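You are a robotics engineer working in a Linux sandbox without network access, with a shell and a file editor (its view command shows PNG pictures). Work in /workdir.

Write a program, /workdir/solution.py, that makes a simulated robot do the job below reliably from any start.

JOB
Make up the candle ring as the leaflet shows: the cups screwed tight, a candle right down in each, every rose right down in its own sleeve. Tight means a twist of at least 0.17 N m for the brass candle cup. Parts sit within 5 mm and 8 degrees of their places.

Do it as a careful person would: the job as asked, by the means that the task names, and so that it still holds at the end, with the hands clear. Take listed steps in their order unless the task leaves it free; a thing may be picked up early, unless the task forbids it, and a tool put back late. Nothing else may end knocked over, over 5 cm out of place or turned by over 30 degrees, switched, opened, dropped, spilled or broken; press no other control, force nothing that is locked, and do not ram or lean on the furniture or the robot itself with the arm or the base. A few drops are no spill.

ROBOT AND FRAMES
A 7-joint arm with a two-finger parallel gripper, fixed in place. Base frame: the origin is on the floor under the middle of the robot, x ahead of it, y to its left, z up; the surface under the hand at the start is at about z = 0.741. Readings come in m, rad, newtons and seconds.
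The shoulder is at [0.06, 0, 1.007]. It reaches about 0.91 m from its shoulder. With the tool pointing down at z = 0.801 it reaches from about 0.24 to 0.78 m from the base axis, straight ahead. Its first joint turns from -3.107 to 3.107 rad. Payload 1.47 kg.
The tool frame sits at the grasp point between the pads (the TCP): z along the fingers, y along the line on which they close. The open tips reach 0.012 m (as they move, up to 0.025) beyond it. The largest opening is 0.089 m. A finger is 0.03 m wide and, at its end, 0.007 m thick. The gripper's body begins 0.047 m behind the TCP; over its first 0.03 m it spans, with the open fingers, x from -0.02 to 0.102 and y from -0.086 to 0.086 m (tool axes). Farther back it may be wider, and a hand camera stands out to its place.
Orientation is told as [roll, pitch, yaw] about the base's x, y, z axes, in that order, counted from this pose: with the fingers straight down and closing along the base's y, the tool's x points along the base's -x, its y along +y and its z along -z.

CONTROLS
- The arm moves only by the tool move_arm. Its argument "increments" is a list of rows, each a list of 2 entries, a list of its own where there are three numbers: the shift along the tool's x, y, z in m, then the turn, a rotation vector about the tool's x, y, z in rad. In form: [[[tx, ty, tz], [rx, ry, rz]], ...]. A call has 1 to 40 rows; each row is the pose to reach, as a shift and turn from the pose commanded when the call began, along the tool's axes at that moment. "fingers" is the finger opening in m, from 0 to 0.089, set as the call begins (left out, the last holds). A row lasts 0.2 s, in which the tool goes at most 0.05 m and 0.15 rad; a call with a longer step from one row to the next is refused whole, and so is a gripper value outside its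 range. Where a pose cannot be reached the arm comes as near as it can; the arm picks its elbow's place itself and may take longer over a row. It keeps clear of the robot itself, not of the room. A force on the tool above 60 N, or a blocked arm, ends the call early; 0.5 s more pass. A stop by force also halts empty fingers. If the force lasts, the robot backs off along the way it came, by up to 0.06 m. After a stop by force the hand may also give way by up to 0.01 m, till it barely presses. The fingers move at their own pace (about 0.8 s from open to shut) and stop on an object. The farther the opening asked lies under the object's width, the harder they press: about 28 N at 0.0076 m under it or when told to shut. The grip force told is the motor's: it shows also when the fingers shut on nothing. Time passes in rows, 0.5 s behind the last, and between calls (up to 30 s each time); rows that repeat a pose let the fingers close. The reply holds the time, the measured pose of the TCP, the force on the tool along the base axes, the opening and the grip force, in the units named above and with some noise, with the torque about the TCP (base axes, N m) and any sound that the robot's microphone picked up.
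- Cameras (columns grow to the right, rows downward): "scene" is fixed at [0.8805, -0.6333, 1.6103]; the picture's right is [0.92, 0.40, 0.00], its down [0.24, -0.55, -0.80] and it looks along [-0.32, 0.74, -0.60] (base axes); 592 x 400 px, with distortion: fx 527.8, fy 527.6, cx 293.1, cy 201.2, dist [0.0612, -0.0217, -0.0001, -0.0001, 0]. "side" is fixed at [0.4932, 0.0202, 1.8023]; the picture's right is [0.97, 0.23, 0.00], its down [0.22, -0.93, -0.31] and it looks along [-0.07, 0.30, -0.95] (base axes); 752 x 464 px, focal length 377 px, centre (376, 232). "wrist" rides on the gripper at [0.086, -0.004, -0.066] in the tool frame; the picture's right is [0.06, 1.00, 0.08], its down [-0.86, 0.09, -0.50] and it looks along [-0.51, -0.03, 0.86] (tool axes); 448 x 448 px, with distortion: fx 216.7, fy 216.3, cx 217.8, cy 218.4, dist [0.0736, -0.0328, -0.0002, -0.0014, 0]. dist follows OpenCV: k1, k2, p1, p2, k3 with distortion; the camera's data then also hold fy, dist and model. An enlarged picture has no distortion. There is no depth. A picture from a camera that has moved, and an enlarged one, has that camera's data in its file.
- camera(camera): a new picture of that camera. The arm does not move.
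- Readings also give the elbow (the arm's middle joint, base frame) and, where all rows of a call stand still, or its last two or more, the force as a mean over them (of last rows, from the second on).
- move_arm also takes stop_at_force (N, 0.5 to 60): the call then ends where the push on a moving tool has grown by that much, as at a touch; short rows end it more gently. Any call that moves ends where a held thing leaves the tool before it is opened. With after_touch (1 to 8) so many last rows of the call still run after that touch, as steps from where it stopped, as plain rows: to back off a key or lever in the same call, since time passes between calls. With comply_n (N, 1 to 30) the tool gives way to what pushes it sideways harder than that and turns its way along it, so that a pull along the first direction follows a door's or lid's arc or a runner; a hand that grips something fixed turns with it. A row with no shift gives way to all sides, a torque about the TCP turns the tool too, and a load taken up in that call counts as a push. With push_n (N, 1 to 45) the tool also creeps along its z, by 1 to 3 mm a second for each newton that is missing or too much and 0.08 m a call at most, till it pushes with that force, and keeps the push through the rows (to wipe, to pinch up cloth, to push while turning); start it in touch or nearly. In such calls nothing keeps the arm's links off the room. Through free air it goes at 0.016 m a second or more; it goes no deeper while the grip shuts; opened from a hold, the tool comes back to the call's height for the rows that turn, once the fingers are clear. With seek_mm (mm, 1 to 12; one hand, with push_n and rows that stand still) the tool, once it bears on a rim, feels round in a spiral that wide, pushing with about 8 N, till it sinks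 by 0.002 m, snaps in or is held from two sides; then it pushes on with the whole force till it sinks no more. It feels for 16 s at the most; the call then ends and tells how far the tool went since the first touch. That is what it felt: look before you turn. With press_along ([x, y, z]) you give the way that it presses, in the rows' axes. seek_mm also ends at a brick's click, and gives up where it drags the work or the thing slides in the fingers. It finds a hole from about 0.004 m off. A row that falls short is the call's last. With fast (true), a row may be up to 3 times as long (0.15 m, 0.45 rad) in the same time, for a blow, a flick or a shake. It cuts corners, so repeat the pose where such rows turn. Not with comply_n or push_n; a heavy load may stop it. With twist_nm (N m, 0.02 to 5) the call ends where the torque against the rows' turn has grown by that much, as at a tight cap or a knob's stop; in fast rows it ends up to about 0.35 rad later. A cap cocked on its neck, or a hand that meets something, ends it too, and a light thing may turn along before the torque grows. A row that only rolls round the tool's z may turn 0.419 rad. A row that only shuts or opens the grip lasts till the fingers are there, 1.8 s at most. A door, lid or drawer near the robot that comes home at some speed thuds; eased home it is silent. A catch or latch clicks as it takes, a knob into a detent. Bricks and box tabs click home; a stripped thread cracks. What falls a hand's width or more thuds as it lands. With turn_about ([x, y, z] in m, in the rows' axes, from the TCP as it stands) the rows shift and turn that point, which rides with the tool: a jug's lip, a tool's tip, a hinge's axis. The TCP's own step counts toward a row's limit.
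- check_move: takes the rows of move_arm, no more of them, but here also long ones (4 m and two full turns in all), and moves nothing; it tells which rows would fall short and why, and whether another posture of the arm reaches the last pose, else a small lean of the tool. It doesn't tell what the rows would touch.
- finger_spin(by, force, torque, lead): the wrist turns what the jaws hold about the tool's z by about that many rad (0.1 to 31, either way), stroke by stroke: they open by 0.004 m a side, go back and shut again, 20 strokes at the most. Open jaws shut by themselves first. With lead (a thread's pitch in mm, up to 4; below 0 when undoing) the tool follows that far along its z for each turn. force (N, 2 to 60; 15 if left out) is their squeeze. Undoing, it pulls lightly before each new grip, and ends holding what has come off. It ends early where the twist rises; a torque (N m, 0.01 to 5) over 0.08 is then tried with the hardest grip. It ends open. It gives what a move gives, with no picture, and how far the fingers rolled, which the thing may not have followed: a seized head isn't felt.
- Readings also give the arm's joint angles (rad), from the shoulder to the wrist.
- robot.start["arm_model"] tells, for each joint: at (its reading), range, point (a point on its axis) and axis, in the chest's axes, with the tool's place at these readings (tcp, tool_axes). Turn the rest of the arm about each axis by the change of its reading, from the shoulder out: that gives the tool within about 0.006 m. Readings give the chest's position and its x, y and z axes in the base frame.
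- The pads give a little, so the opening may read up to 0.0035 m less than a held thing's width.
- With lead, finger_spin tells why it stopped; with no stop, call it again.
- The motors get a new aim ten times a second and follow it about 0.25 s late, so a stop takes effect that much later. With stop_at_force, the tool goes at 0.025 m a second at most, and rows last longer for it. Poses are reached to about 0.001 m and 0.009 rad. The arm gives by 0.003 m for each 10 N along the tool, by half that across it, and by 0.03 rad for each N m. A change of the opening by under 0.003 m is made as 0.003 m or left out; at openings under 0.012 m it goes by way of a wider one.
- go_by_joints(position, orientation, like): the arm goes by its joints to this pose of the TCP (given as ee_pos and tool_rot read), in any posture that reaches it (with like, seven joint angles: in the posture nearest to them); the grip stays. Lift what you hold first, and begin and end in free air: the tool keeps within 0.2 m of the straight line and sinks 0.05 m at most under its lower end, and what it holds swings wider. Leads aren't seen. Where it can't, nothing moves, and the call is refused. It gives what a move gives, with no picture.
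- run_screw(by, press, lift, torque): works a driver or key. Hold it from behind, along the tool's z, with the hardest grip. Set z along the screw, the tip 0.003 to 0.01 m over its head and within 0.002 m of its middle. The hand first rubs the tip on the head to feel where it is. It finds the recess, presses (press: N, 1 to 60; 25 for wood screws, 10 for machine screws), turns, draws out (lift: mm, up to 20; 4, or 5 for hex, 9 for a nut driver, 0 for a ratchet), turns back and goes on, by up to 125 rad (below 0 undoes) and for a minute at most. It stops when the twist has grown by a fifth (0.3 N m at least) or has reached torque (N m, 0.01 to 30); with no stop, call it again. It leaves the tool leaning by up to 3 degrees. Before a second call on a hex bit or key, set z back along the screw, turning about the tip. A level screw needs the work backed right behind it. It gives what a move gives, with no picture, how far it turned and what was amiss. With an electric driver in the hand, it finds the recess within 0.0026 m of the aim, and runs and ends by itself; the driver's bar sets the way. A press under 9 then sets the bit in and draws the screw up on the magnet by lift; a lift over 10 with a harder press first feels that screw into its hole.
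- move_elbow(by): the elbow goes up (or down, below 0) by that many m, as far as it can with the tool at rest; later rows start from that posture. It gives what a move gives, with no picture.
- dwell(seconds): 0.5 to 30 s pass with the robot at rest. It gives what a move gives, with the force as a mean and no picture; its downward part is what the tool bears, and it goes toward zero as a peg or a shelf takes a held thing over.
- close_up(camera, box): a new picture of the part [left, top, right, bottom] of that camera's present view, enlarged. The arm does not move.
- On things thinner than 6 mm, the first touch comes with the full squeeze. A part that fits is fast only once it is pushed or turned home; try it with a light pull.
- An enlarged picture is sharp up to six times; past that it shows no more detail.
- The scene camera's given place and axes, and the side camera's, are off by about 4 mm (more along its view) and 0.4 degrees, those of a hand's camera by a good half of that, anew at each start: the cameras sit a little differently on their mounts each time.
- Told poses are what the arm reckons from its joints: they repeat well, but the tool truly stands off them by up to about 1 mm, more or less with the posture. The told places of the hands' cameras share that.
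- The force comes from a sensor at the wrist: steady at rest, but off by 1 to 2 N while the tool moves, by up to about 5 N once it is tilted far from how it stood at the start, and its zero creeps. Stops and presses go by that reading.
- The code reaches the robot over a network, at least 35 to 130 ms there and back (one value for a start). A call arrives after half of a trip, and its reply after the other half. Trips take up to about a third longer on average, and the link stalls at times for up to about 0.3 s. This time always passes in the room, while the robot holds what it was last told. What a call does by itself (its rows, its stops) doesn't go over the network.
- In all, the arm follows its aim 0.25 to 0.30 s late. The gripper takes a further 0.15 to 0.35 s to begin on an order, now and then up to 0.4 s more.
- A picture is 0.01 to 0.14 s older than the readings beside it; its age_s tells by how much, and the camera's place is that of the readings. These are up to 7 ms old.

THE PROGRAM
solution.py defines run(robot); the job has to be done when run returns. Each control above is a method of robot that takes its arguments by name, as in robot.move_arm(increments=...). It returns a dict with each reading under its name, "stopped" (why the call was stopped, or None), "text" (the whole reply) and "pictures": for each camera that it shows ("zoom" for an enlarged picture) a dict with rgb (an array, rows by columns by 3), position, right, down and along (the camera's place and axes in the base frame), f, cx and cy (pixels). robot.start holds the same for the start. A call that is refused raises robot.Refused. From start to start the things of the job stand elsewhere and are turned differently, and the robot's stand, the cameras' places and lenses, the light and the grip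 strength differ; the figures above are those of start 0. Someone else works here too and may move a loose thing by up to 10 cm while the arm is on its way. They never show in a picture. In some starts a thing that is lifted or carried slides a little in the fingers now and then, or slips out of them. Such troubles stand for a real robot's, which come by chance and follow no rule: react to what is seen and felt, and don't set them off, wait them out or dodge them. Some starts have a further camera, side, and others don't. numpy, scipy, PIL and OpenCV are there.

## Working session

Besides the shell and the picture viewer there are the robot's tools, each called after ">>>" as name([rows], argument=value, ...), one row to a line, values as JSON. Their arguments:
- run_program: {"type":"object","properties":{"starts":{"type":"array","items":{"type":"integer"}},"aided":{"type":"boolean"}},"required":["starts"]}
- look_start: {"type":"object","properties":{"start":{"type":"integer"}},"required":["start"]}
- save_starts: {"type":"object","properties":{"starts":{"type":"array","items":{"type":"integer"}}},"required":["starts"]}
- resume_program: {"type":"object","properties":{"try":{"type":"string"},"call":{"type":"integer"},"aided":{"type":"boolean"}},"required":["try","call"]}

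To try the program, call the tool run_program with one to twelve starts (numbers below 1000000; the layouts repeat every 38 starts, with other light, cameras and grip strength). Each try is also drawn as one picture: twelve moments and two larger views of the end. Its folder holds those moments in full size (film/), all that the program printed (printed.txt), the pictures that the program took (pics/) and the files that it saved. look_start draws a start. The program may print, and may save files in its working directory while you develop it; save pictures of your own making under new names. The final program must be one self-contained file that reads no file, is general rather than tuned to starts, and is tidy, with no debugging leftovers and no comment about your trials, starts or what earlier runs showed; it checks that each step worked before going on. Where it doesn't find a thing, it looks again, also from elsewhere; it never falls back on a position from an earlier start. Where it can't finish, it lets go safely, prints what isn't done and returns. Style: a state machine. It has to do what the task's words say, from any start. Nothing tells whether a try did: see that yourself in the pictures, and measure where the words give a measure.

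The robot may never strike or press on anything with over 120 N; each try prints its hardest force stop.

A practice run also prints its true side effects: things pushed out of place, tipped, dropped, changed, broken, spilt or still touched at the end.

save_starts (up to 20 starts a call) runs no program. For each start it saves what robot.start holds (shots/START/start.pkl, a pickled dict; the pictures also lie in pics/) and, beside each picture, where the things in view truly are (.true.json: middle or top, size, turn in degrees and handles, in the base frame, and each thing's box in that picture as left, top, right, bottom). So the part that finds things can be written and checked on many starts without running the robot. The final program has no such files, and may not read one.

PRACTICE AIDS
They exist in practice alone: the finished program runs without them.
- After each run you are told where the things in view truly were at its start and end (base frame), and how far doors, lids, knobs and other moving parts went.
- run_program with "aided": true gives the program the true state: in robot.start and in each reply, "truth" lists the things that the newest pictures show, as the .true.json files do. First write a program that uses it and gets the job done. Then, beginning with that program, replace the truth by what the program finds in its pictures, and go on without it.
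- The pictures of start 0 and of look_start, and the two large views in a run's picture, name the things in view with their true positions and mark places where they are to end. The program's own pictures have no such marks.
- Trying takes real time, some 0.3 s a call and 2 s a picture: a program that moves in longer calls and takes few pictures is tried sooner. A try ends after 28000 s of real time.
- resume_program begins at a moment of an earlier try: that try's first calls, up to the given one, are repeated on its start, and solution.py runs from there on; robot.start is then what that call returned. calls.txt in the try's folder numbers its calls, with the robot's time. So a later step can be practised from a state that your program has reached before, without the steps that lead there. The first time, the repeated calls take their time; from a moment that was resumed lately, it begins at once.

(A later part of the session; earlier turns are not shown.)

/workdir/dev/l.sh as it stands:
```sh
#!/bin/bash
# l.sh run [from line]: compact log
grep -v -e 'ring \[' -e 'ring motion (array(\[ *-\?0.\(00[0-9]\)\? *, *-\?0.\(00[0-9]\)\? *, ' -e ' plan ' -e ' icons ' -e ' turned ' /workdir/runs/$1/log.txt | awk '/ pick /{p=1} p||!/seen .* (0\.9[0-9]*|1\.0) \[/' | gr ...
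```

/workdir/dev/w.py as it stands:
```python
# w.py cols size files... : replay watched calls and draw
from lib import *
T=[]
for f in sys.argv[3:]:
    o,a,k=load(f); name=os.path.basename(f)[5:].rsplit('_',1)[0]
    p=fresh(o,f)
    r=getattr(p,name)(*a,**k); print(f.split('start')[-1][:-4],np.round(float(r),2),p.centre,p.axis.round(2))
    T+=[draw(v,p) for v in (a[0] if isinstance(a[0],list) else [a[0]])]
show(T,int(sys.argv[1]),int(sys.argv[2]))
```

```bash
cd /workdir; dev/l.sh 023_start8 | grep -v 'candle 0\.[0-4]'
```

```text
[26 survey 28s] None
 steps ('cup', 'pink rose', 'purple rose', 'yellow rose', 'candle') ['yellow rose', 'purple rose', 'pink rose', 'pink rose', 'purp
 seen 90 candle 0.89 [ 0.6761 -0.1826 0.8143] [0. 0. 1.]
 seen 122 yellow rose 0.75 [0.5198 0.2358 0.7874] [-0. 0. 1.]
 seen 146 purple rose 0.62 [0.5309 0.429 0.788 ] [-0.02 0.01 1. ]
drop candle table [ 0.4647 -0.2505 0.7533]
drop candle 120 [0.6461 0.0052 0.826 ]
drop cup middle [0.5722 0.0739 0.8251]
drop pink rose 240 [0.5967 0.1699 0.8261]
[200 survey 262s] pink rose at 140
 seen 267 candle 0.59 [0.6634 0.0522 0.8111] [ 0.06 0.85 -0.52]
 seen 271 candle 0.53 [0.7672 0.0162 0.7494] [ 0.19 -0.98 -0.01]
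[271 pick 380s] cup at 60 slant 0 cost 0.28
 dip sunk 6.4 -> 6.4 of 6.4 off [-0. -0.]
 twists 54 52 idle -0.015000000000000001
[336 pick 505s] cup at 180 slant 0 cost 0.43
 dip sunk 6.8 -> 6.8 of 6.4 off [-0.2 0.2]
 twists 30 30 idle -0.015
[428 pick 657s] cup at 300 slant 0 cost 0.56
 dip sunk 6.3 -> 6.3 of 6.4 off [-0.2 0.1]
 twists 44 41 idle -0.03
[493 pick 789s] pink rose at 140 slant 40 cost 3.29
 dip sunk 24.2 -> 24.2 of 23.3 off [-0.2 -0.1]
[519 pick 826s] pink rose at 220 slant -135 cost 4.11
[527 lay_down 835s] pink rose at 220
[534 survey 847s] pink rose at 220
 seen 583 pink rose 1.0 [ 0.4853 -0.2057 0.7552] [0.71 0.7 0. ]
 seen 589 candle 0.51 [ 0.4931 -0.1701 0.7478] [ 0.97 0.26 -0.05]
[595 pick 957s] pink rose at 220 slant 90 cost 2.42
 NOT SHOWN 598 pink rose
pick: pink rose is no longer where it was
[598 survey 961s] pink rose at 220
 seen 647 pink rose 0.95 [ 0.4862 -0.2054 0.7552] [0.71 0.7 0. ]
[653 pick 1053s] pink rose at 220 slant -90 cost 2.49
[660 lay_down 1060s] pink rose at 220
[665 survey 1068s] pink rose at 220
 seen 714 pink rose 1.0 [ 0.4874 -0.2968 0.7553] [-0. -1. 0.01]
[726 pick 1170s] pink rose at 220 slant 40 cost 2.33
 dip sunk 23.5 -> 23.5 of 23.3 off [ 0.3 -0.4]
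[751 pick 1203s] purple rose at 100 slant 30 cost 0.61
 dip sunk 23.2 -> 23.2 of 23.3 off [0.2 0.2]
[774 pick 1231s] purple rose at 260 slant 30 cost 1.06
 hold 1.0 [ 2.4 0.7 -0.3] [-0.51 -0.02 -0.86] 0.0372
 dip sunk 23.2 -> 23.1 of 23.3 off [-0.5 0.2]
[801 pick 1264s] yellow rose at 20 slant 30 cost 0.27
 dip sunk 23.4 -> 23.4 of 23.3 off [0.1 0.3]
[827 pick 1297s] yellow rose at 340 slant 30 cost 0.94
 dip sunk 22.2 -> 25.1 of 23.3 off [-0.1 -0.7]
[854 pick 1331s] candle at 60 slant 0 cost 0.67
 dip sunk -0.3 -> -0.4 of 21.8 off [ 1.1 -0.3]
 dip sunk -0.4 -> -0.4 of 21.8 off [ 1.4 -0.5]
 seek [ -1.9 -0.5 -21.2] sight [-0.41 -0.24 -0.88] sunk 20.8
[882 pick 1373s] candle at 180 slant 40 cost 3.69
 NOT SHOWN 886 candle
pick: candle is no longer where it was
[886 survey 1378s] candle at 180
 seen 936 candle 0.61 [ 0.4926 -0.1744 0.7454] [ 0.96 0.29 -0.01]
[948 pick 1477s] candle at 180 slant 50 cost 5.58
 NOT SHOWN 951 candle
pick: candle is no longer where it was
[951 survey 1482s] candle at 180
 seen 1001 candle 0.66 [ 0.4915 -0.1745 0.7454] [ 0.96 0.29 -0.01]
[1007 pick 1572s] candle at 180 slant 40 cost 6.87
 NOT SHOWN 1010 candle
pick: candle is no longer where it was
[1010 survey 1575s] candle at 180
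 seen 1060 candle 0.6 [ 0.4916 -0.1748 0.7454] [ 0.96 0.29 -0.01]
[1060 pick 1653s] candle at 180 slant 50 cost 8.81
 NOT SHOWN 1063 candle
pick: candle is no longer where it was
[1063 survey 1657s] candle at 180
 seen 1113 candle 0.86 [ 0.5012 -0.1717 0.7444] [ 0.96 0.28 -0. ]
[1113 pick 1739s] candle at 180 slant 40 cost 10.51
 hold 0.96 [-2.1 0.1 3.7] [-0.6 0. -0.8] 0.0176
 dip sunk 4.1 -> 4.2 of 21.8 off [0. 0.5]
 dip sunk 24.6 -> 24.5 of 21.8 off [-0.6 5.3]
choose: no candle can be gripped as it lies
[1145 survey 1786s] candle at 300
 seen 1199 candle 0.52 [0.8228 0.0865 0.8371] [-0.3 -0.09 0.95]
choose: no candle can be gripped as it lies
[1199 survey 1887s] candle at 300
 seen 1245 candle 0.54 [ 0.8692 -0.0299 0.8293] [ 0.73 -0.14 -0.67]
choose: no candle can be gripped as it lies
[1245 survey 1973s] candle at 300
 seen 1293 candle 0.64 [0.7887 0.0792 0.8076] [-0.49 -0.12 -0.87]
choose: no candle can be gripped as it lies
[1293 survey 2057s] candle at 300
 seen 1356 candle 0.51 [0.8568 0.0833 0.8224] [ 0.71 0.21 -0.68]
choose: no candle can be gripped as it lies
[1356 survey 2162s] candle at 300
 seen 1404 candle 0.61 [0.7888 0.0795 0.8079] [-0.49 -0.12 -0.86]
choose: no candle can be gripped as it lies
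[1404 survey 2250s] candle at 300
 seen 1453 candle 0.6 [0.7683 0.1498 0.7891] [-0.08 -0.21 -0.97]
choose: no candle can be gripped as it lies
[1453 survey 2337s] candle at 300
 seen 1510 candle 0.54 [0.7795 0.0729 0.805 ] [-0.26 -0.04 -0.97]
choose: no candle can be gripped as it lies
[1510 finish 2433s] candle at 300
Not done: candle at 300
```

```bash
cd /workdir/dev; R=../runs/023_start8/w; python w.py 6 210 $R/{0267,0936,1113,1293}_measure_candle.pkl ../runs/023_start3/w/{0268,0812,1260}_measure_candle.pkl $R/0146_measure_purplerose.pkl $R/{0598,0886,0951,1010}_shows*; grep -c candle ../runs/023_start8/log.txt; grep 'seen.*candle' ../runs/023_start8/log.txt | awk '$5+0<0.7 || $6+0<0.7' | grep -e '\[ \?0.6[3-7]' | cut -c1-80
```

```text
8/w/0267_measure_candle 0.59 [0.6634 0.0522 0.8111] [ 0.06  0.85 -0.52]
8/w/0936_measure_candle 0.61 [ 0.4926 -0.1744  0.7454] [ 0.96  0.29 -0.01]
8/w/1113_measure_candle 0.86 [ 0.5012 -0.1717  0.7444] [ 0.96  0.28 -0.  ]
8/w/1293_measure_candle 0.64 [0.7887 0.0792 0.8076] [-0.49 -0.12 -0.87]
3/w/0268_measure_candle 0.78 [ 0.4162 -0.0727  0.7719] [ 0.06 -0.99  0.11]
3/w/0812_measure_candle 0.89 [ 0.4928 -0.3058  0.7205] [ 0.93  0.36 -0.01]
3/w/1260_measure_candle 0.45 [ 0.4698 -0.3057  0.7157] [-0.93 -0.37 -0.02]
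8/w/0146_measure_purplerose 0.62 [0.5309 0.429  0.788 ] [-0.02  0.01  1.  ]
8/w/0598_shows_in_pinkrose 0.0 [ 0.4853 -0.2057  0.7552] [0.71 0.7  0.  ]
8/w/0886_shows_in_candle 0.0 [ 0.4931 -0.1701  0.7484] [ 0.97  0.26 -0.05]
8/w/0951_shows_in_candle 0.0 [ 0.4926 -0.1744  0.7454] [ 0.96  0.29 -0.01]
8/w/1010_shows_in_candle 0.0 [ 0.4915 -0.1745  0.7454] [ 0.96  0.29 -0.01]
79
   seen 90 candle 0.89 [ 0.6761 -0.1826  0.8143] [0. 0. 1.]
   seen 96 candle 0.96 [ 0.6679 -0.1109  0.8147] [ 0. -0.  1.]
   seen 267 candle 0.59 [0.6634 0.0522 0.8111] [ 0.06  0.85 -0.52]
   seen 948 candle 0.37 [ 0.6673 -0.472   0.7193] [-0.47  0.43  0.77]
```

View /workdir/v/m.png

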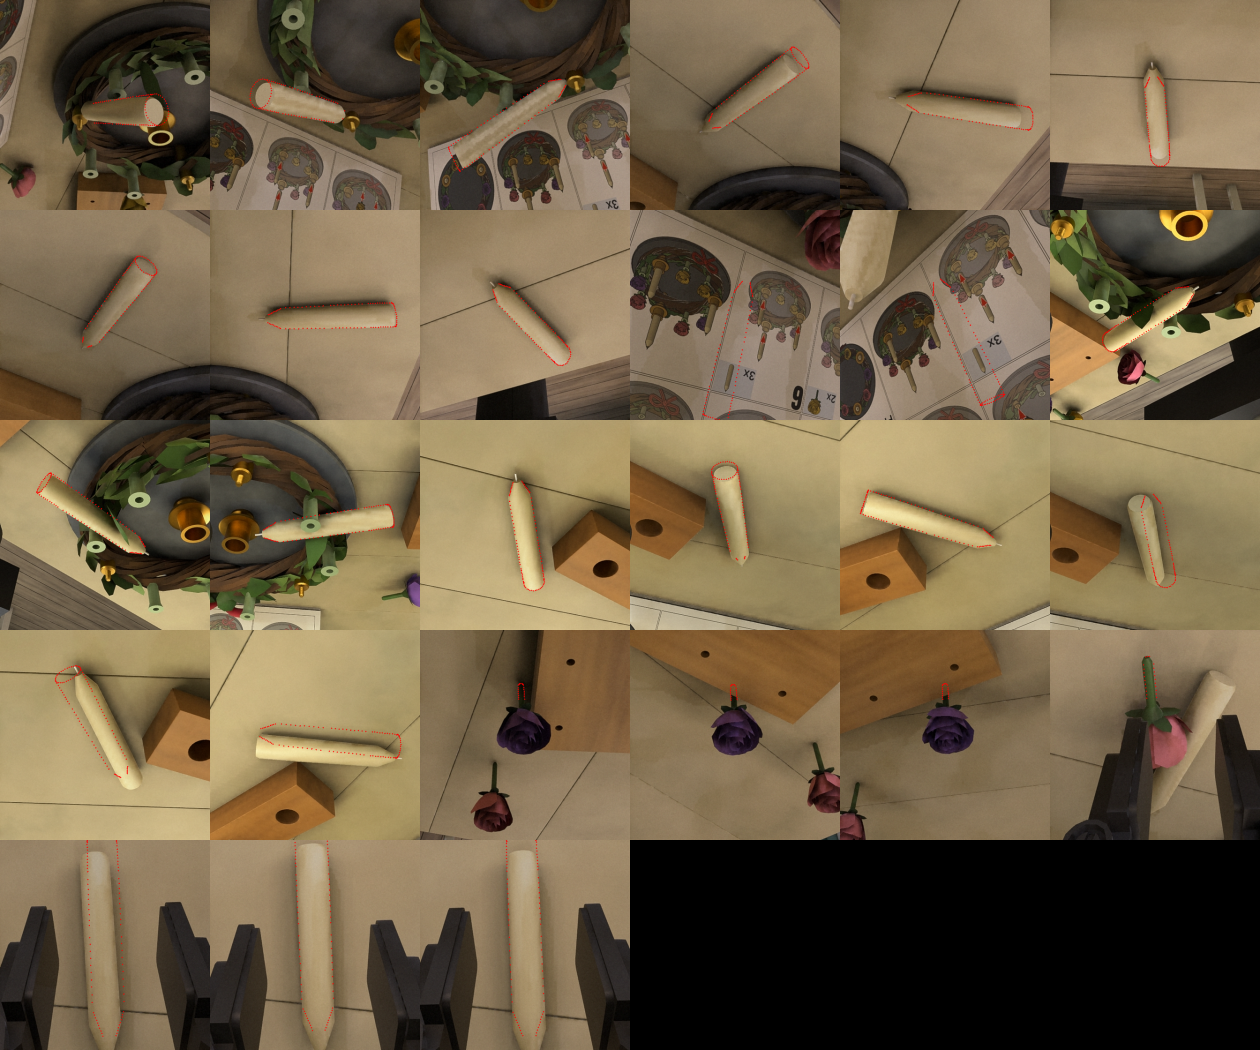

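```bash
cd /workdir && wc -l src/* && cat mk.sh && cat src/10_geometry.py src/20_arm.py
```

```text
   187 src/10_geometry.py
   298 src/20_arm.py
   137 src/30_outline.py
   218 src/40_ring.py
   416 src/50_parts.py
   112 src/60_room.py
    77 src/65_leaflet.py
   207 src/70_scout.py
   125 src/80_planner.py
   401 src/90_job.py
  2178 total
#!/bin/bash
# mk.sh [state pickle]  : dev build;  mk.sh final : clean build
cd /workdir; rm -f dev/resume.txt
if [ "$1" = final ]; then cat src/*.py > solution.py; else cat src/*.py dev/spy.py dev/hook.py > solution.py; [ -n "$1" ] && realpath $1 > dev/resume.txt; fi
python -c "import ast;ast.parse(open('/workdir/solution.py').read())"
"""Makes up the candle ring as its leaflet shows: cups, roses, candles.

The job is a state machine (class Job). The ring, the parts, the leaflet and whatever
else stands about are found with the hand camera, heights are checked by touch, and
every step is checked by force and by sight before the next one begins.
Lengths are in metres and angles in radians.
"""
import copy
import itertools
from collections import namedtuple

import cv2
import numpy as np
from scipy import ndimage
from scipy.optimize import least_squares
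from scipy.spatial import Delaunay, cKDTree
from scipy.spatial.transform import Rotation

DEG = np.pi / 180
UP = np.array([0.0, 0.0, 1.0])
TOOL_DOWN = np.diag([-1.0, 1.0, -1.0])
WIDE_OPEN = 0.089
HOVER = 0.06
COLOURS = ("yellow", "pink", "purple")
LEVERS = np.array([0.5, 0.5, 0.3, 0.4, 0.2, 0.2, 0.08])  # hand travel per radian of each joint


class Trouble(Exception):
    """A step did not work out; the message says what was seen or felt."""


class Refusal(Trouble):
    """The robot turned a call down, and nothing moved."""


# ---------------------------------------------------------------- geometry

def norm(vector):
    return np.linalg.norm(vector, axis=-1)


def unit(vector):
    vector = np.asarray(vector, float)
    return vector / np.maximum(norm(vector)[..., None], 1e-12)


def turn(vector):
    return Rotation.from_rotvec(vector).as_matrix()


def turn_vector(matrix):
    return Rotation.from_matrix(matrix).as_rotvec()


def wrap(angle):
    return (angle + np.pi) % (2 * np.pi) - np.pi


def round_about(count):
    return np.arange(count) * 2 * np.pi / count


def heading(angle):
    """Level unit vectors at these compass angles."""
    return np.stack([np.cos(angle), np.sin(angle), np.zeros(np.shape(angle))], -1)


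def all_ways(count):
    """Unit vectors spread evenly over the sphere."""
    rise = np.linspace(-1, 1, count)[:, None]
    return heading(np.arange(count) * np.pi * (3 - 5 ** 0.5)) * np.sqrt(1 - rise ** 2) + rise * UP


def bearing(vector):
    return np.arctan2(vector[..., 1], vector[..., 0])


def between(a, b):
    return np.arccos(np.clip(np.sum(unit(a) * unit(b), -1), -1, 1))


def across(axis):
    """Two unit vectors square to the axis and to each other."""
    first = unit(np.cross(axis, UP if abs(axis[2]) < 0.7 else [0.0, 1.0, 0.0]))
    return first, np.cross(axis, first)


def swing(a, b):
    """The smallest turn that takes direction a to direction b."""
    normal = np.cross(a, b)
    return turn(between(a, b) * (unit(normal) if norm(normal) > 1e-9 else across(a)[0]))


def attitude(yaw, lean=0.0):
    """Tool axes with the camera's side toward yaw and the fingers leaning that way."""
    return turn(UP * (yaw + np.pi)) @ TOOL_DOWN @ turn([0.0, lean, 0.0])


def at_height(point, z):
    return np.array([point[0], point[1], z])


def lattice(centre, half, step, u=(1.0, 0.0, 0.0), v=(0.0, 1.0, 0.0)):
    """A square of points about the centre; columns run along u and rows along v."""
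    count = int(round(half / step))
    ticks = np.arange(-count, count + 1) * step
    return centre + ticks[None, :, None] * np.array(u) + ticks[:, None, None] * np.array(v)


def crossing(eyes, rays):
    """The point nearest to all the rays, and by how much each one misses it."""
    eyes, rays = np.array(eyes), np.array(rays)
    flatten = np.eye(3) - rays[:, :, None] * rays[:, None, :]
    point = np.linalg.lstsq(flatten.sum(0), np.einsum("nij,nj->i", flatten, eyes), rcond=None)[0]
    return point, norm(np.einsum("nij,nj->ni", flatten, point - eyes))


def disc(radius):
    size = 2 * max(1, int(round(radius))) + 1
    return cv2.getStructuringElement(cv2.MORPH_ELLIPSE, (size, size))


def band_mean(image, inner, outer):
    """The mean over a ring-shaped band about each pixel."""
    reach = int(np.ceil(outer))
    radius = np.hypot(*np.mgrid[-reach:reach + 1, -reach:reach + 1])
    kernel = ((radius >= inner) & (radius <= outer)).astype(np.float32)
    return cv2.filter2D(np.float32(image), -1, kernel / kernel.sum())


def peaks(score, apart, least, count):
    """Row and column of the highest local maxima, the best first."""
    top = (score == ndimage.maximum_filter(score, 2 * int(apart) + 1)) & (score > least)
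    found = []
    for cell in np.argwhere(top)[np.argsort(-score[top])]:
        if len(found) < count and all(norm(cell - np.array(other)) > apart for other in found):
            found.append(tuple(cell))
    return found


class View:
    """A picture with its pinhole camera, corrected by a small shift and turn."""

    def __init__(self, picture, fix=np.zeros(6)):
        self.rgb = np.asarray(picture["rgb"], np.uint8)
        self.focal = float(picture["f"])
        self.middle = np.array([picture["cx"], picture["cy"]], float)
        self.told_eye = np.array(picture["position"], float)
        axes = np.column_stack([picture["right"], picture["down"], picture["along"]])
        self.told_axes = Rotation.from_matrix(axes).as_matrix()
        self.unmasked = np.ones(self.rgb.shape[:2], np.uint8)
        self.correct(fix)

    def correct(self, fix):
        self.eye = self.told_eye + self.told_axes @ fix[:3]
        self.axes = self.told_axes @ turn(fix[3:])

    def depth(self, points):
        return (points - self.eye) @ self.axes[:, 2]

    def project(self, points):
        local = (points - self.eye) @ self.axes
        return self.middle + self.focal * local[..., :2] / np.maximum(local[..., 2:], 1e-3)

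    def ray(self, pixels):
        flat = (np.asarray(pixels, float) - self.middle) / self.focal
        return unit(flat @ self.axes[:, :2].T + self.axes[:, 2])

    def on_level(self, pixels, z):
        rays = self.ray(pixels)
        return self.eye + rays * (z - self.eye[2]) / np.minimum(rays[..., 2:], -1e-3)

    def read(self, pixels, image=None):
        """The picture, or an image of its size, at a table of pixels; 0 outside."""
        image = np.float32(self.rgb if image is None else image)
        return cv2.remap(image, np.float32(np.clip(pixels, -9, 9999)), None, cv2.INTER_LINEAR)

    def sample(self, points, image=None):
        return self.read(self.project(points), image)

    def shows(self, points):
        """Which of a table of points lie in the picture and not behind the hand."""
        return self.sample(points, self.unmasked) > 0.99

    def mask(self, corners):
        hull = cv2.convexHull(np.int32(np.clip(self.project(corners), -5000, 5000)))
        cv2.fillConvexPoly(self.unmasked, hull, 0)


# ---------------------------------------------------------------- the arm

def finger_reach(opening):
    """How far the finger tips stand out beyond the TCP; the fingers swing on links."""
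    return np.sqrt(0.055 ** 2 - (opening / 2 - 0.009) ** 2) - 0.030


def hand_balls(opening, lens):
    """The hand as rows of x, y, z and radius in the tool frame."""
    tip, half = finger_reach(opening), opening / 2
    back = tip - np.arange(6) * 0.008
    balls = []
    for side in (-1, 1):
        faces = side * (half + np.array([0.0, 0.008]))
        balls += itertools.product(np.linspace(-0.016, 0.016, 5), faces, back, [0.0])
        balls += itertools.product((-0.008, 0.008), [side * (half + 0.0145)], back[1:], [0.0])
        balls += [(0.0, side * (half + 0.011 + 0.03 * k), tip - 0.047 - 0.027 * k, 0.012)
                  for k in np.linspace(0, 1, 4)]
    for z, radius in ((-0.068, 0.029), (-0.095, 0.033), (-0.125, 0.038)):
        balls += [(0.003, y, z, radius) for y in (-0.03, -0.01, 0.01, 0.03)]
    balls += [(-0.043, 0.0, -0.1, 0.028), (0.06, 0.0, -0.105, 0.016)]
    balls += [(*(lens + [0.005, 0.0, -0.016]), 0.023)]
    balls += [(0.0, 0.0, z, 0.048) for z in (-0.16, -0.195, -0.23, -0.265)]
    return np.array(balls)


def hand_blocks(opening):
    """The corners of convex blocks that cover what the hand camera sees of the hand."""
    tip, half = finger_reach(opening) + 0.003, opening / 2
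    blocks = [list(itertools.product((-0.02, 0.031), (-0.06, 0.06), (-0.044, -0.07)))]
    for side in (-1, 1):
        inner, outer = side * (half - 0.002), side * (half + 0.017)
        blocks.append(list(itertools.product((-0.018, 0.018), (inner, outer), (tip, tip - 0.055))))
        corners = ((inner, tip - 0.04), (outer, tip - 0.04), (side * (half + 0.058), tip - 0.068),
                   (side * (half + 0.05), -0.08), (side * 0.012, -0.08))
        blocks.append([(x, y, z) for x in (-0.017, 0.017) for y, z in corners])
    return [np.array(block) for block in blocks]


class Chain:
    """The arm's kinematics, for many postures at once."""

    def __init__(self, start):
        model, chest = start["arm_model"], np.array(start["chest position"])
        self.zero = np.array(model["at"])
        self.low, self.high = np.array(model["range"]).T + [[0.1], [-0.1]]
        self.low[3] = 0.55
        self.points = np.array(model["point"]) + chest
        self.axes = unit(model["axis"])
        self.tcp = np.array(model["tcp"]) + chest
        self.tool = Rotation.from_matrix(np.array(model["tool_axes"]).T).as_matrix()
        self.shoulder = self.points[0]
        self.roll_sense = np.sign(self.axes[6] @ self.tool[:, 2])

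    def forward(self, joints):
        """The TCP, the tool's axes, and a point and direction of each joint's axis."""
        joints = np.atleast_2d(joints)
        frame, shift = np.tile(np.eye(3), (len(joints), 1, 1)), np.zeros((len(joints), 3))
        points, axes = [], []
        for angle, zero, point, axis in zip(joints.T, self.zero, self.points, self.axes):
            points.append(frame @ point + shift)
            axes.append(frame @ axis)
            frame = frame @ turn(np.outer(angle - zero, axis))
            shift = points[-1] - frame @ point
        return frame @ self.tcp + shift, frame @ self.tool, np.stack(points, 1), np.stack(axes, 1)

    def solve(self, places, tools, seed=None):
        """Elbow-up postures for these poses, and which of the poses they reach."""
        places, tools = np.atleast_2d(places), np.reshape(tools, (-1, 3, 3))
        joints = np.tile([0.0, 0.0, 0.0, 1.8, 0.0, 1.3, 0.0], (len(places), 1))
        if seed is None:
            joints[:, 0] = bearing(places - self.shoulder)
            joints[:, 6] = wrap(joints[:, 0] - bearing(tools[:, :, 1]) - np.pi / 2)
        else:
            joints[:] = seed
        for count in range(30):
            place, tool, points, axes = self.forward(joints)
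            miss = np.hstack([places - place, 0.3 * turn_vector(tools @ tool.swapaxes(1, 2))])
            effect = np.concatenate([np.cross(axes, place[:, None] - points), 0.3 * axes], 2)
            jacobian = effect.swapaxes(1, 2)
            ease = -joints * [0, 0, 0.5, 0, 0.15, 0, 0] * (count < 22)
            rest = miss[..., None] - jacobian @ ease[..., None]
            step = ease + (effect @ np.linalg.solve(jacobian @ effect + 1e-4 * np.eye(6), rest))[..., 0]
            step /= np.maximum(1.0, np.abs(step).max(1, keepdims=True) / 0.4)
            joints = np.clip(joints + step, self.low - 0.2, self.high + 0.2)
        inside = np.all((joints > self.low) & (joints < self.high), 1)
        return joints, inside & (norm(miss) < 0.001)


class Arm:
    """Moves, grips and takes pictures; keeps the latest readings."""

    def __init__(self, robot, room):
        self.robot, self.room = robot, room
        self.chain, self.camera = Chain(robot.start), robot.start["pictures"]["wrist"]
        self.load, self.last_held = None, np.array(robot.start["ee_pos"])
        self.fix = np.zeros(6)
        self.mounts = []
        self.note(robot.start)
        self.picture()

    def note(self, reply):
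        self.place = np.array(reply["ee_pos"])
        self.tool = Rotation.from_euler("xyz", reply["tool_rot"]).as_matrix() @ TOOL_DOWN
        self.joints = np.array(reply["joint angles"])
        self.opening = reply["grip_width"]
        self.force = np.array(reply.get("mean force", reply["ft_force"]))
        self.torque = np.array(reply["torque"])

    def call(self, control, **arguments):
        """Runs a control and tells why it stopped early, if it did."""
        try:
            reply = getattr(self.robot, control)(**arguments)
        except self.robot.Refused as refusal:
            raise Refusal(f"{control} was refused: {refusal}") from refusal
        self.note(reply)
        if self.load is not None:
            self.last_held = self.place
            if self.opening < 0.5 * self.load.width:
                part, self.load = self.load.part, None
                raise Trouble(f"the {part.name} slipped out of the fingers")
        return reply["stopped"]

    # -- pictures

    @property
    def lens(self):
        """The hand camera's place and axes in the tool frame."""
        places, axes = zip(*self.mounts)
        axes = Rotation.from_matrix(np.mean(axes, 0)).as_matrix()
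        return np.mean(places, 0) + axes @ self.fix[:3], axes @ turn(self.fix[3:])

    def picture(self, target=None, radius=None):
        """A picture of the hand camera: all it sees, or enlarged to a ball about a target."""
        lens, size = self.camera, len(self.camera["rgb"])
        middle, half = np.full(2, size / 2), size / 2
        if target is not None:
            place, axes = self.lens
            local = ((target - self.place) @ self.tool - place) @ axes
            flat = local[:2] / max(local[2], 0.02)
            bulge = lens["dist"][0] * (flat @ flat) if "dist" in lens else 0.0
            half = np.clip(lens["f"] * radius * norm(local) / max(local[2], 0.02) ** 2, size / 12, half)
            middle = np.array([lens["cx"], lens["cy"]]) + lens["f"] * flat * (1 + bulge)
            middle = np.clip(middle, half, size - half)
        box = np.round(np.concatenate([middle - half, middle + half])).astype(int).tolist()
        view = View(self.robot.close_up(camera="wrist", box=box)["pictures"]["zoom"], self.fix)
        self.mounts.append(((view.told_eye - self.place) @ self.tool, self.tool.T @ view.told_axes))
        self.tool = view.axes @ self.lens[1].T
        for block in hand_blocks(self.opening):
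            view.mask(self.place + block @ self.tool.T)
        return view

    # -- straight moves

    def line(self, place, tool=None, step=0.03, **options):
        """Goes straight to a pose, by this step for each row."""
        shift = (place - self.place) @ self.tool
        twist = np.zeros(3) if tool is None else turn_vector(self.tool.T @ tool)
        count = int(np.clip(np.ceil(max(norm(shift) / step, norm(twist) / 0.12)), 1, 40))
        rows = [[(shift * k).tolist(), (twist * k).tolist()] for k in np.arange(1, count + 1) / count]
        return self.call("move_arm", increments=rows, **options)

    def feel(self, place, tool=None, force=4.0, step=0.005):
        """Goes slowly to a pose and tells whether a touch ended the move."""
        return bool(self.line(place, tool, step, stop_at_force=force))

    def settle(self, place):
        """Takes up the last millimetre sideways, over which the joints stick and jump."""
        for _ in range(4):
            if norm((place - self.place)[:2]) > 0.0005:
                self.line(self.place + (place - self.place) * [0.7, 0.7, 0.0])

    def withdraw(self):
        """Rises until the hand and what it holds are clear of everything."""
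        for _ in range(4):
            if self.leeway(self.joints)[0] < 0.025:
                self.feel(self.place + 0.03 * UP, force=8, step=0.01)

    def stay(self, rows=1, **options):
        return self.call("move_arm", increments=[[[0, 0, 0], [0, 0, 0]]] * rows, **options)

    def fingers(self, opening):
        opening = float(np.clip(opening, 0.0, WIDE_OPEN))
        if abs(opening - self.opening) > 0.002:
            self.stay(fingers=opening)

    def press(self, force, rows=6, **options):
        """Presses straight down."""
        return self.stay(rows, push_n=force, press_along=(-UP @ self.tool).tolist(), **options)

    def roll(self, angle, step=0.14, **options):
        """Turns clockwise about the fingers' axis, and stands still for a moment."""
        count = int(np.clip(np.ceil(abs(angle) / step), 1, 38))
        angles = np.sign(angle) * np.minimum(np.r_[1:count + 1, count, count] * step, abs(angle))
        return self.call("move_arm", increments=[[[0, 0, 0], [0, 0, a]] for a in angles.tolist()], **options)

    def twist(self, count):
        """The mean of so many readings of the torque about the upright."""
        return np.mean([(self.stay(2), self.torque[2])[1] for _ in range(count)])

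    def free_roll(self, sense, opening, ignore):
        """How far the hand can roll one way or the other before something is in its way."""
        sense *= self.chain.roll_sense
        postures = self.joints + np.outer(sense * np.arange(53) * 0.1, np.eye(7)[6])
        gaps = self.gaps(postures, opening, ignore)[0]
        free = (gaps > min(0.006, gaps[0] - 0.001)) & (sense * postures[:, 6] < 2.8)
        return 0.1 * np.sum(np.cumprod(free[1:]))

    # -- planned moves

    def balls(self, joints, opening):
        """The hand and the arm in these postures: middles, and their radii."""
        place, tool, points, _ = self.chain.forward(joints)
        hand = hand_balls(opening, self.lens[0])
        share = np.linspace(0, 1, 6)[:, None]
        forearm = points[:, 3:4] * share + points[:, 5:6] * (1 - share)
        middles = np.concatenate([place[:, None] + hand[:, :3] @ tool.swapaxes(1, 2), forearm], 1)
        return middles, np.concatenate([hand[:, 3], np.full(6, 0.055)])

    def gaps(self, joints, opening, ignore=()):
        """How near the arm comes to things, and to the floor, in each posture."""
        middles, radii = self.balls(joints, opening)
        return ((self.room.distance(middles, ignore) - radii).min(1),
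                (middles[..., 2] - radii).min(1) - self.room.floor)

    def leeway(self, joints):
        """The least gap between the room and the arm, with what it holds, in each posture."""
        gaps = list(self.gaps(joints, self.opening))
        if self.load is not None:
            place, tool = self.chain.forward(joints)[:2]
            points = place[:, None] + self.load.hull() @ tool.swapaxes(1, 2)
            gaps += [self.room.distance(points).min(1), points[..., 2].min(1) - self.room.floor]
        return np.min(gaps, 0)

    def raised(self, joints, level):
        """A like posture with the TCP at least at this level, drawn in or out if need be."""
        place, tool = (value[0] for value in self.chain.forward(joints)[:2])
        if place[2] > level - 0.01:
            return joints
        outward = heading(bearing(place - self.chain.shoulder))
        places = at_height(place, level) + np.outer([0, -0.02, -0.05, 0.05, -0.1, 0.1, -0.2], outward)
        postures, reached = self.chain.solve(places, np.tile(tool, (len(places), 1, 1)), joints)
        reached &= self.leeway(postures) > 0.005
        return postures[np.argmax(reached)] if reached.any() else joints

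    def route(self, goal):
        """The lowest way by the joints to a posture that keeps off everything known."""
        ends = np.array([self.joints, goal])
        places, end_gaps = self.chain.forward(ends)[0], self.leeway(ends)
        best, best_lack = None, np.inf
        for rise in (0.0, 0.03, 0.06, 0.1, 0.14, 0.19, 0.25, 0.32):
            level = places[:, 2].min() + rise
            stops = [self.joints, self.raised(self.joints, level), self.raised(goal, level), goal]
            path = np.vstack([np.linspace(a, b, 2 + int(np.abs((b - a) * LEVERS).sum() / 0.015))
                              for a, b in zip(stops, stops[1:])])
            away = np.abs((path[:, None] - ends) * LEVERS).sum(2)
            wanted = np.minimum(0.022, (end_gaps - 0.003 + 0.06 * away).min(1))
            lack = (wanted - self.leeway(path)).max()
            if lack < best_lack - 0.001:
                best, best_lack = [b for a, b in zip(stops, stops[1:]) if b is not a], lack
            if lack <= 0:
                break
        return best if best_lack < 0.012 and end_gaps[1] > 0 else None

    def travel(self, place, tool):
        """Goes through free air to a pose, and tells whether there was a way."""
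        (goal,), (reached,) = self.chain.solve(place, tool)
        stops = self.route(goal) if reached else None
        for stop in stops or ():
            spot, axes = (place, tool) if stop is goal else (v[0] for v in self.chain.forward(stop)[:2])
            angles = Rotation.from_matrix(axes @ TOOL_DOWN).as_euler("xyz")
            try:
                stopped = self.call("go_by_joints", position=spot.tolist(),
                                    orientation=angles.tolist(), like=stop.tolist())
            except Refusal:
                return False
            if stopped or norm(self.place - spot) > 0.01:
                raise Trouble("the arm was held up on its way")
        return stops is not None

    def effort(self, postures):
        return np.abs((postures - self.joints) * LEVERS).sum(-1)

    def go_to_best(self, places, tools, costs=0.0, gap=0.025):
        """Goes to the handiest of several poses and tells which one that is, or None."""
        postures, reached = self.chain.solve(places, tools)
        costs = costs + self.effort(postures)
        usable = np.flatnonzero(reached & (self.leeway(postures) > gap))
        for index in sorted(usable, key=lambda k: costs[k])[:4]:
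            if self.travel(places[index], tools[index]):
                return index
        return None

    def aim(self, eyes, tools, costs=0.0):
        """Brings the hand camera to the handiest of several places."""
        return self.go_to_best(np.array(eyes) - np.array(tools) @ self.lens[0], tools, costs)
```

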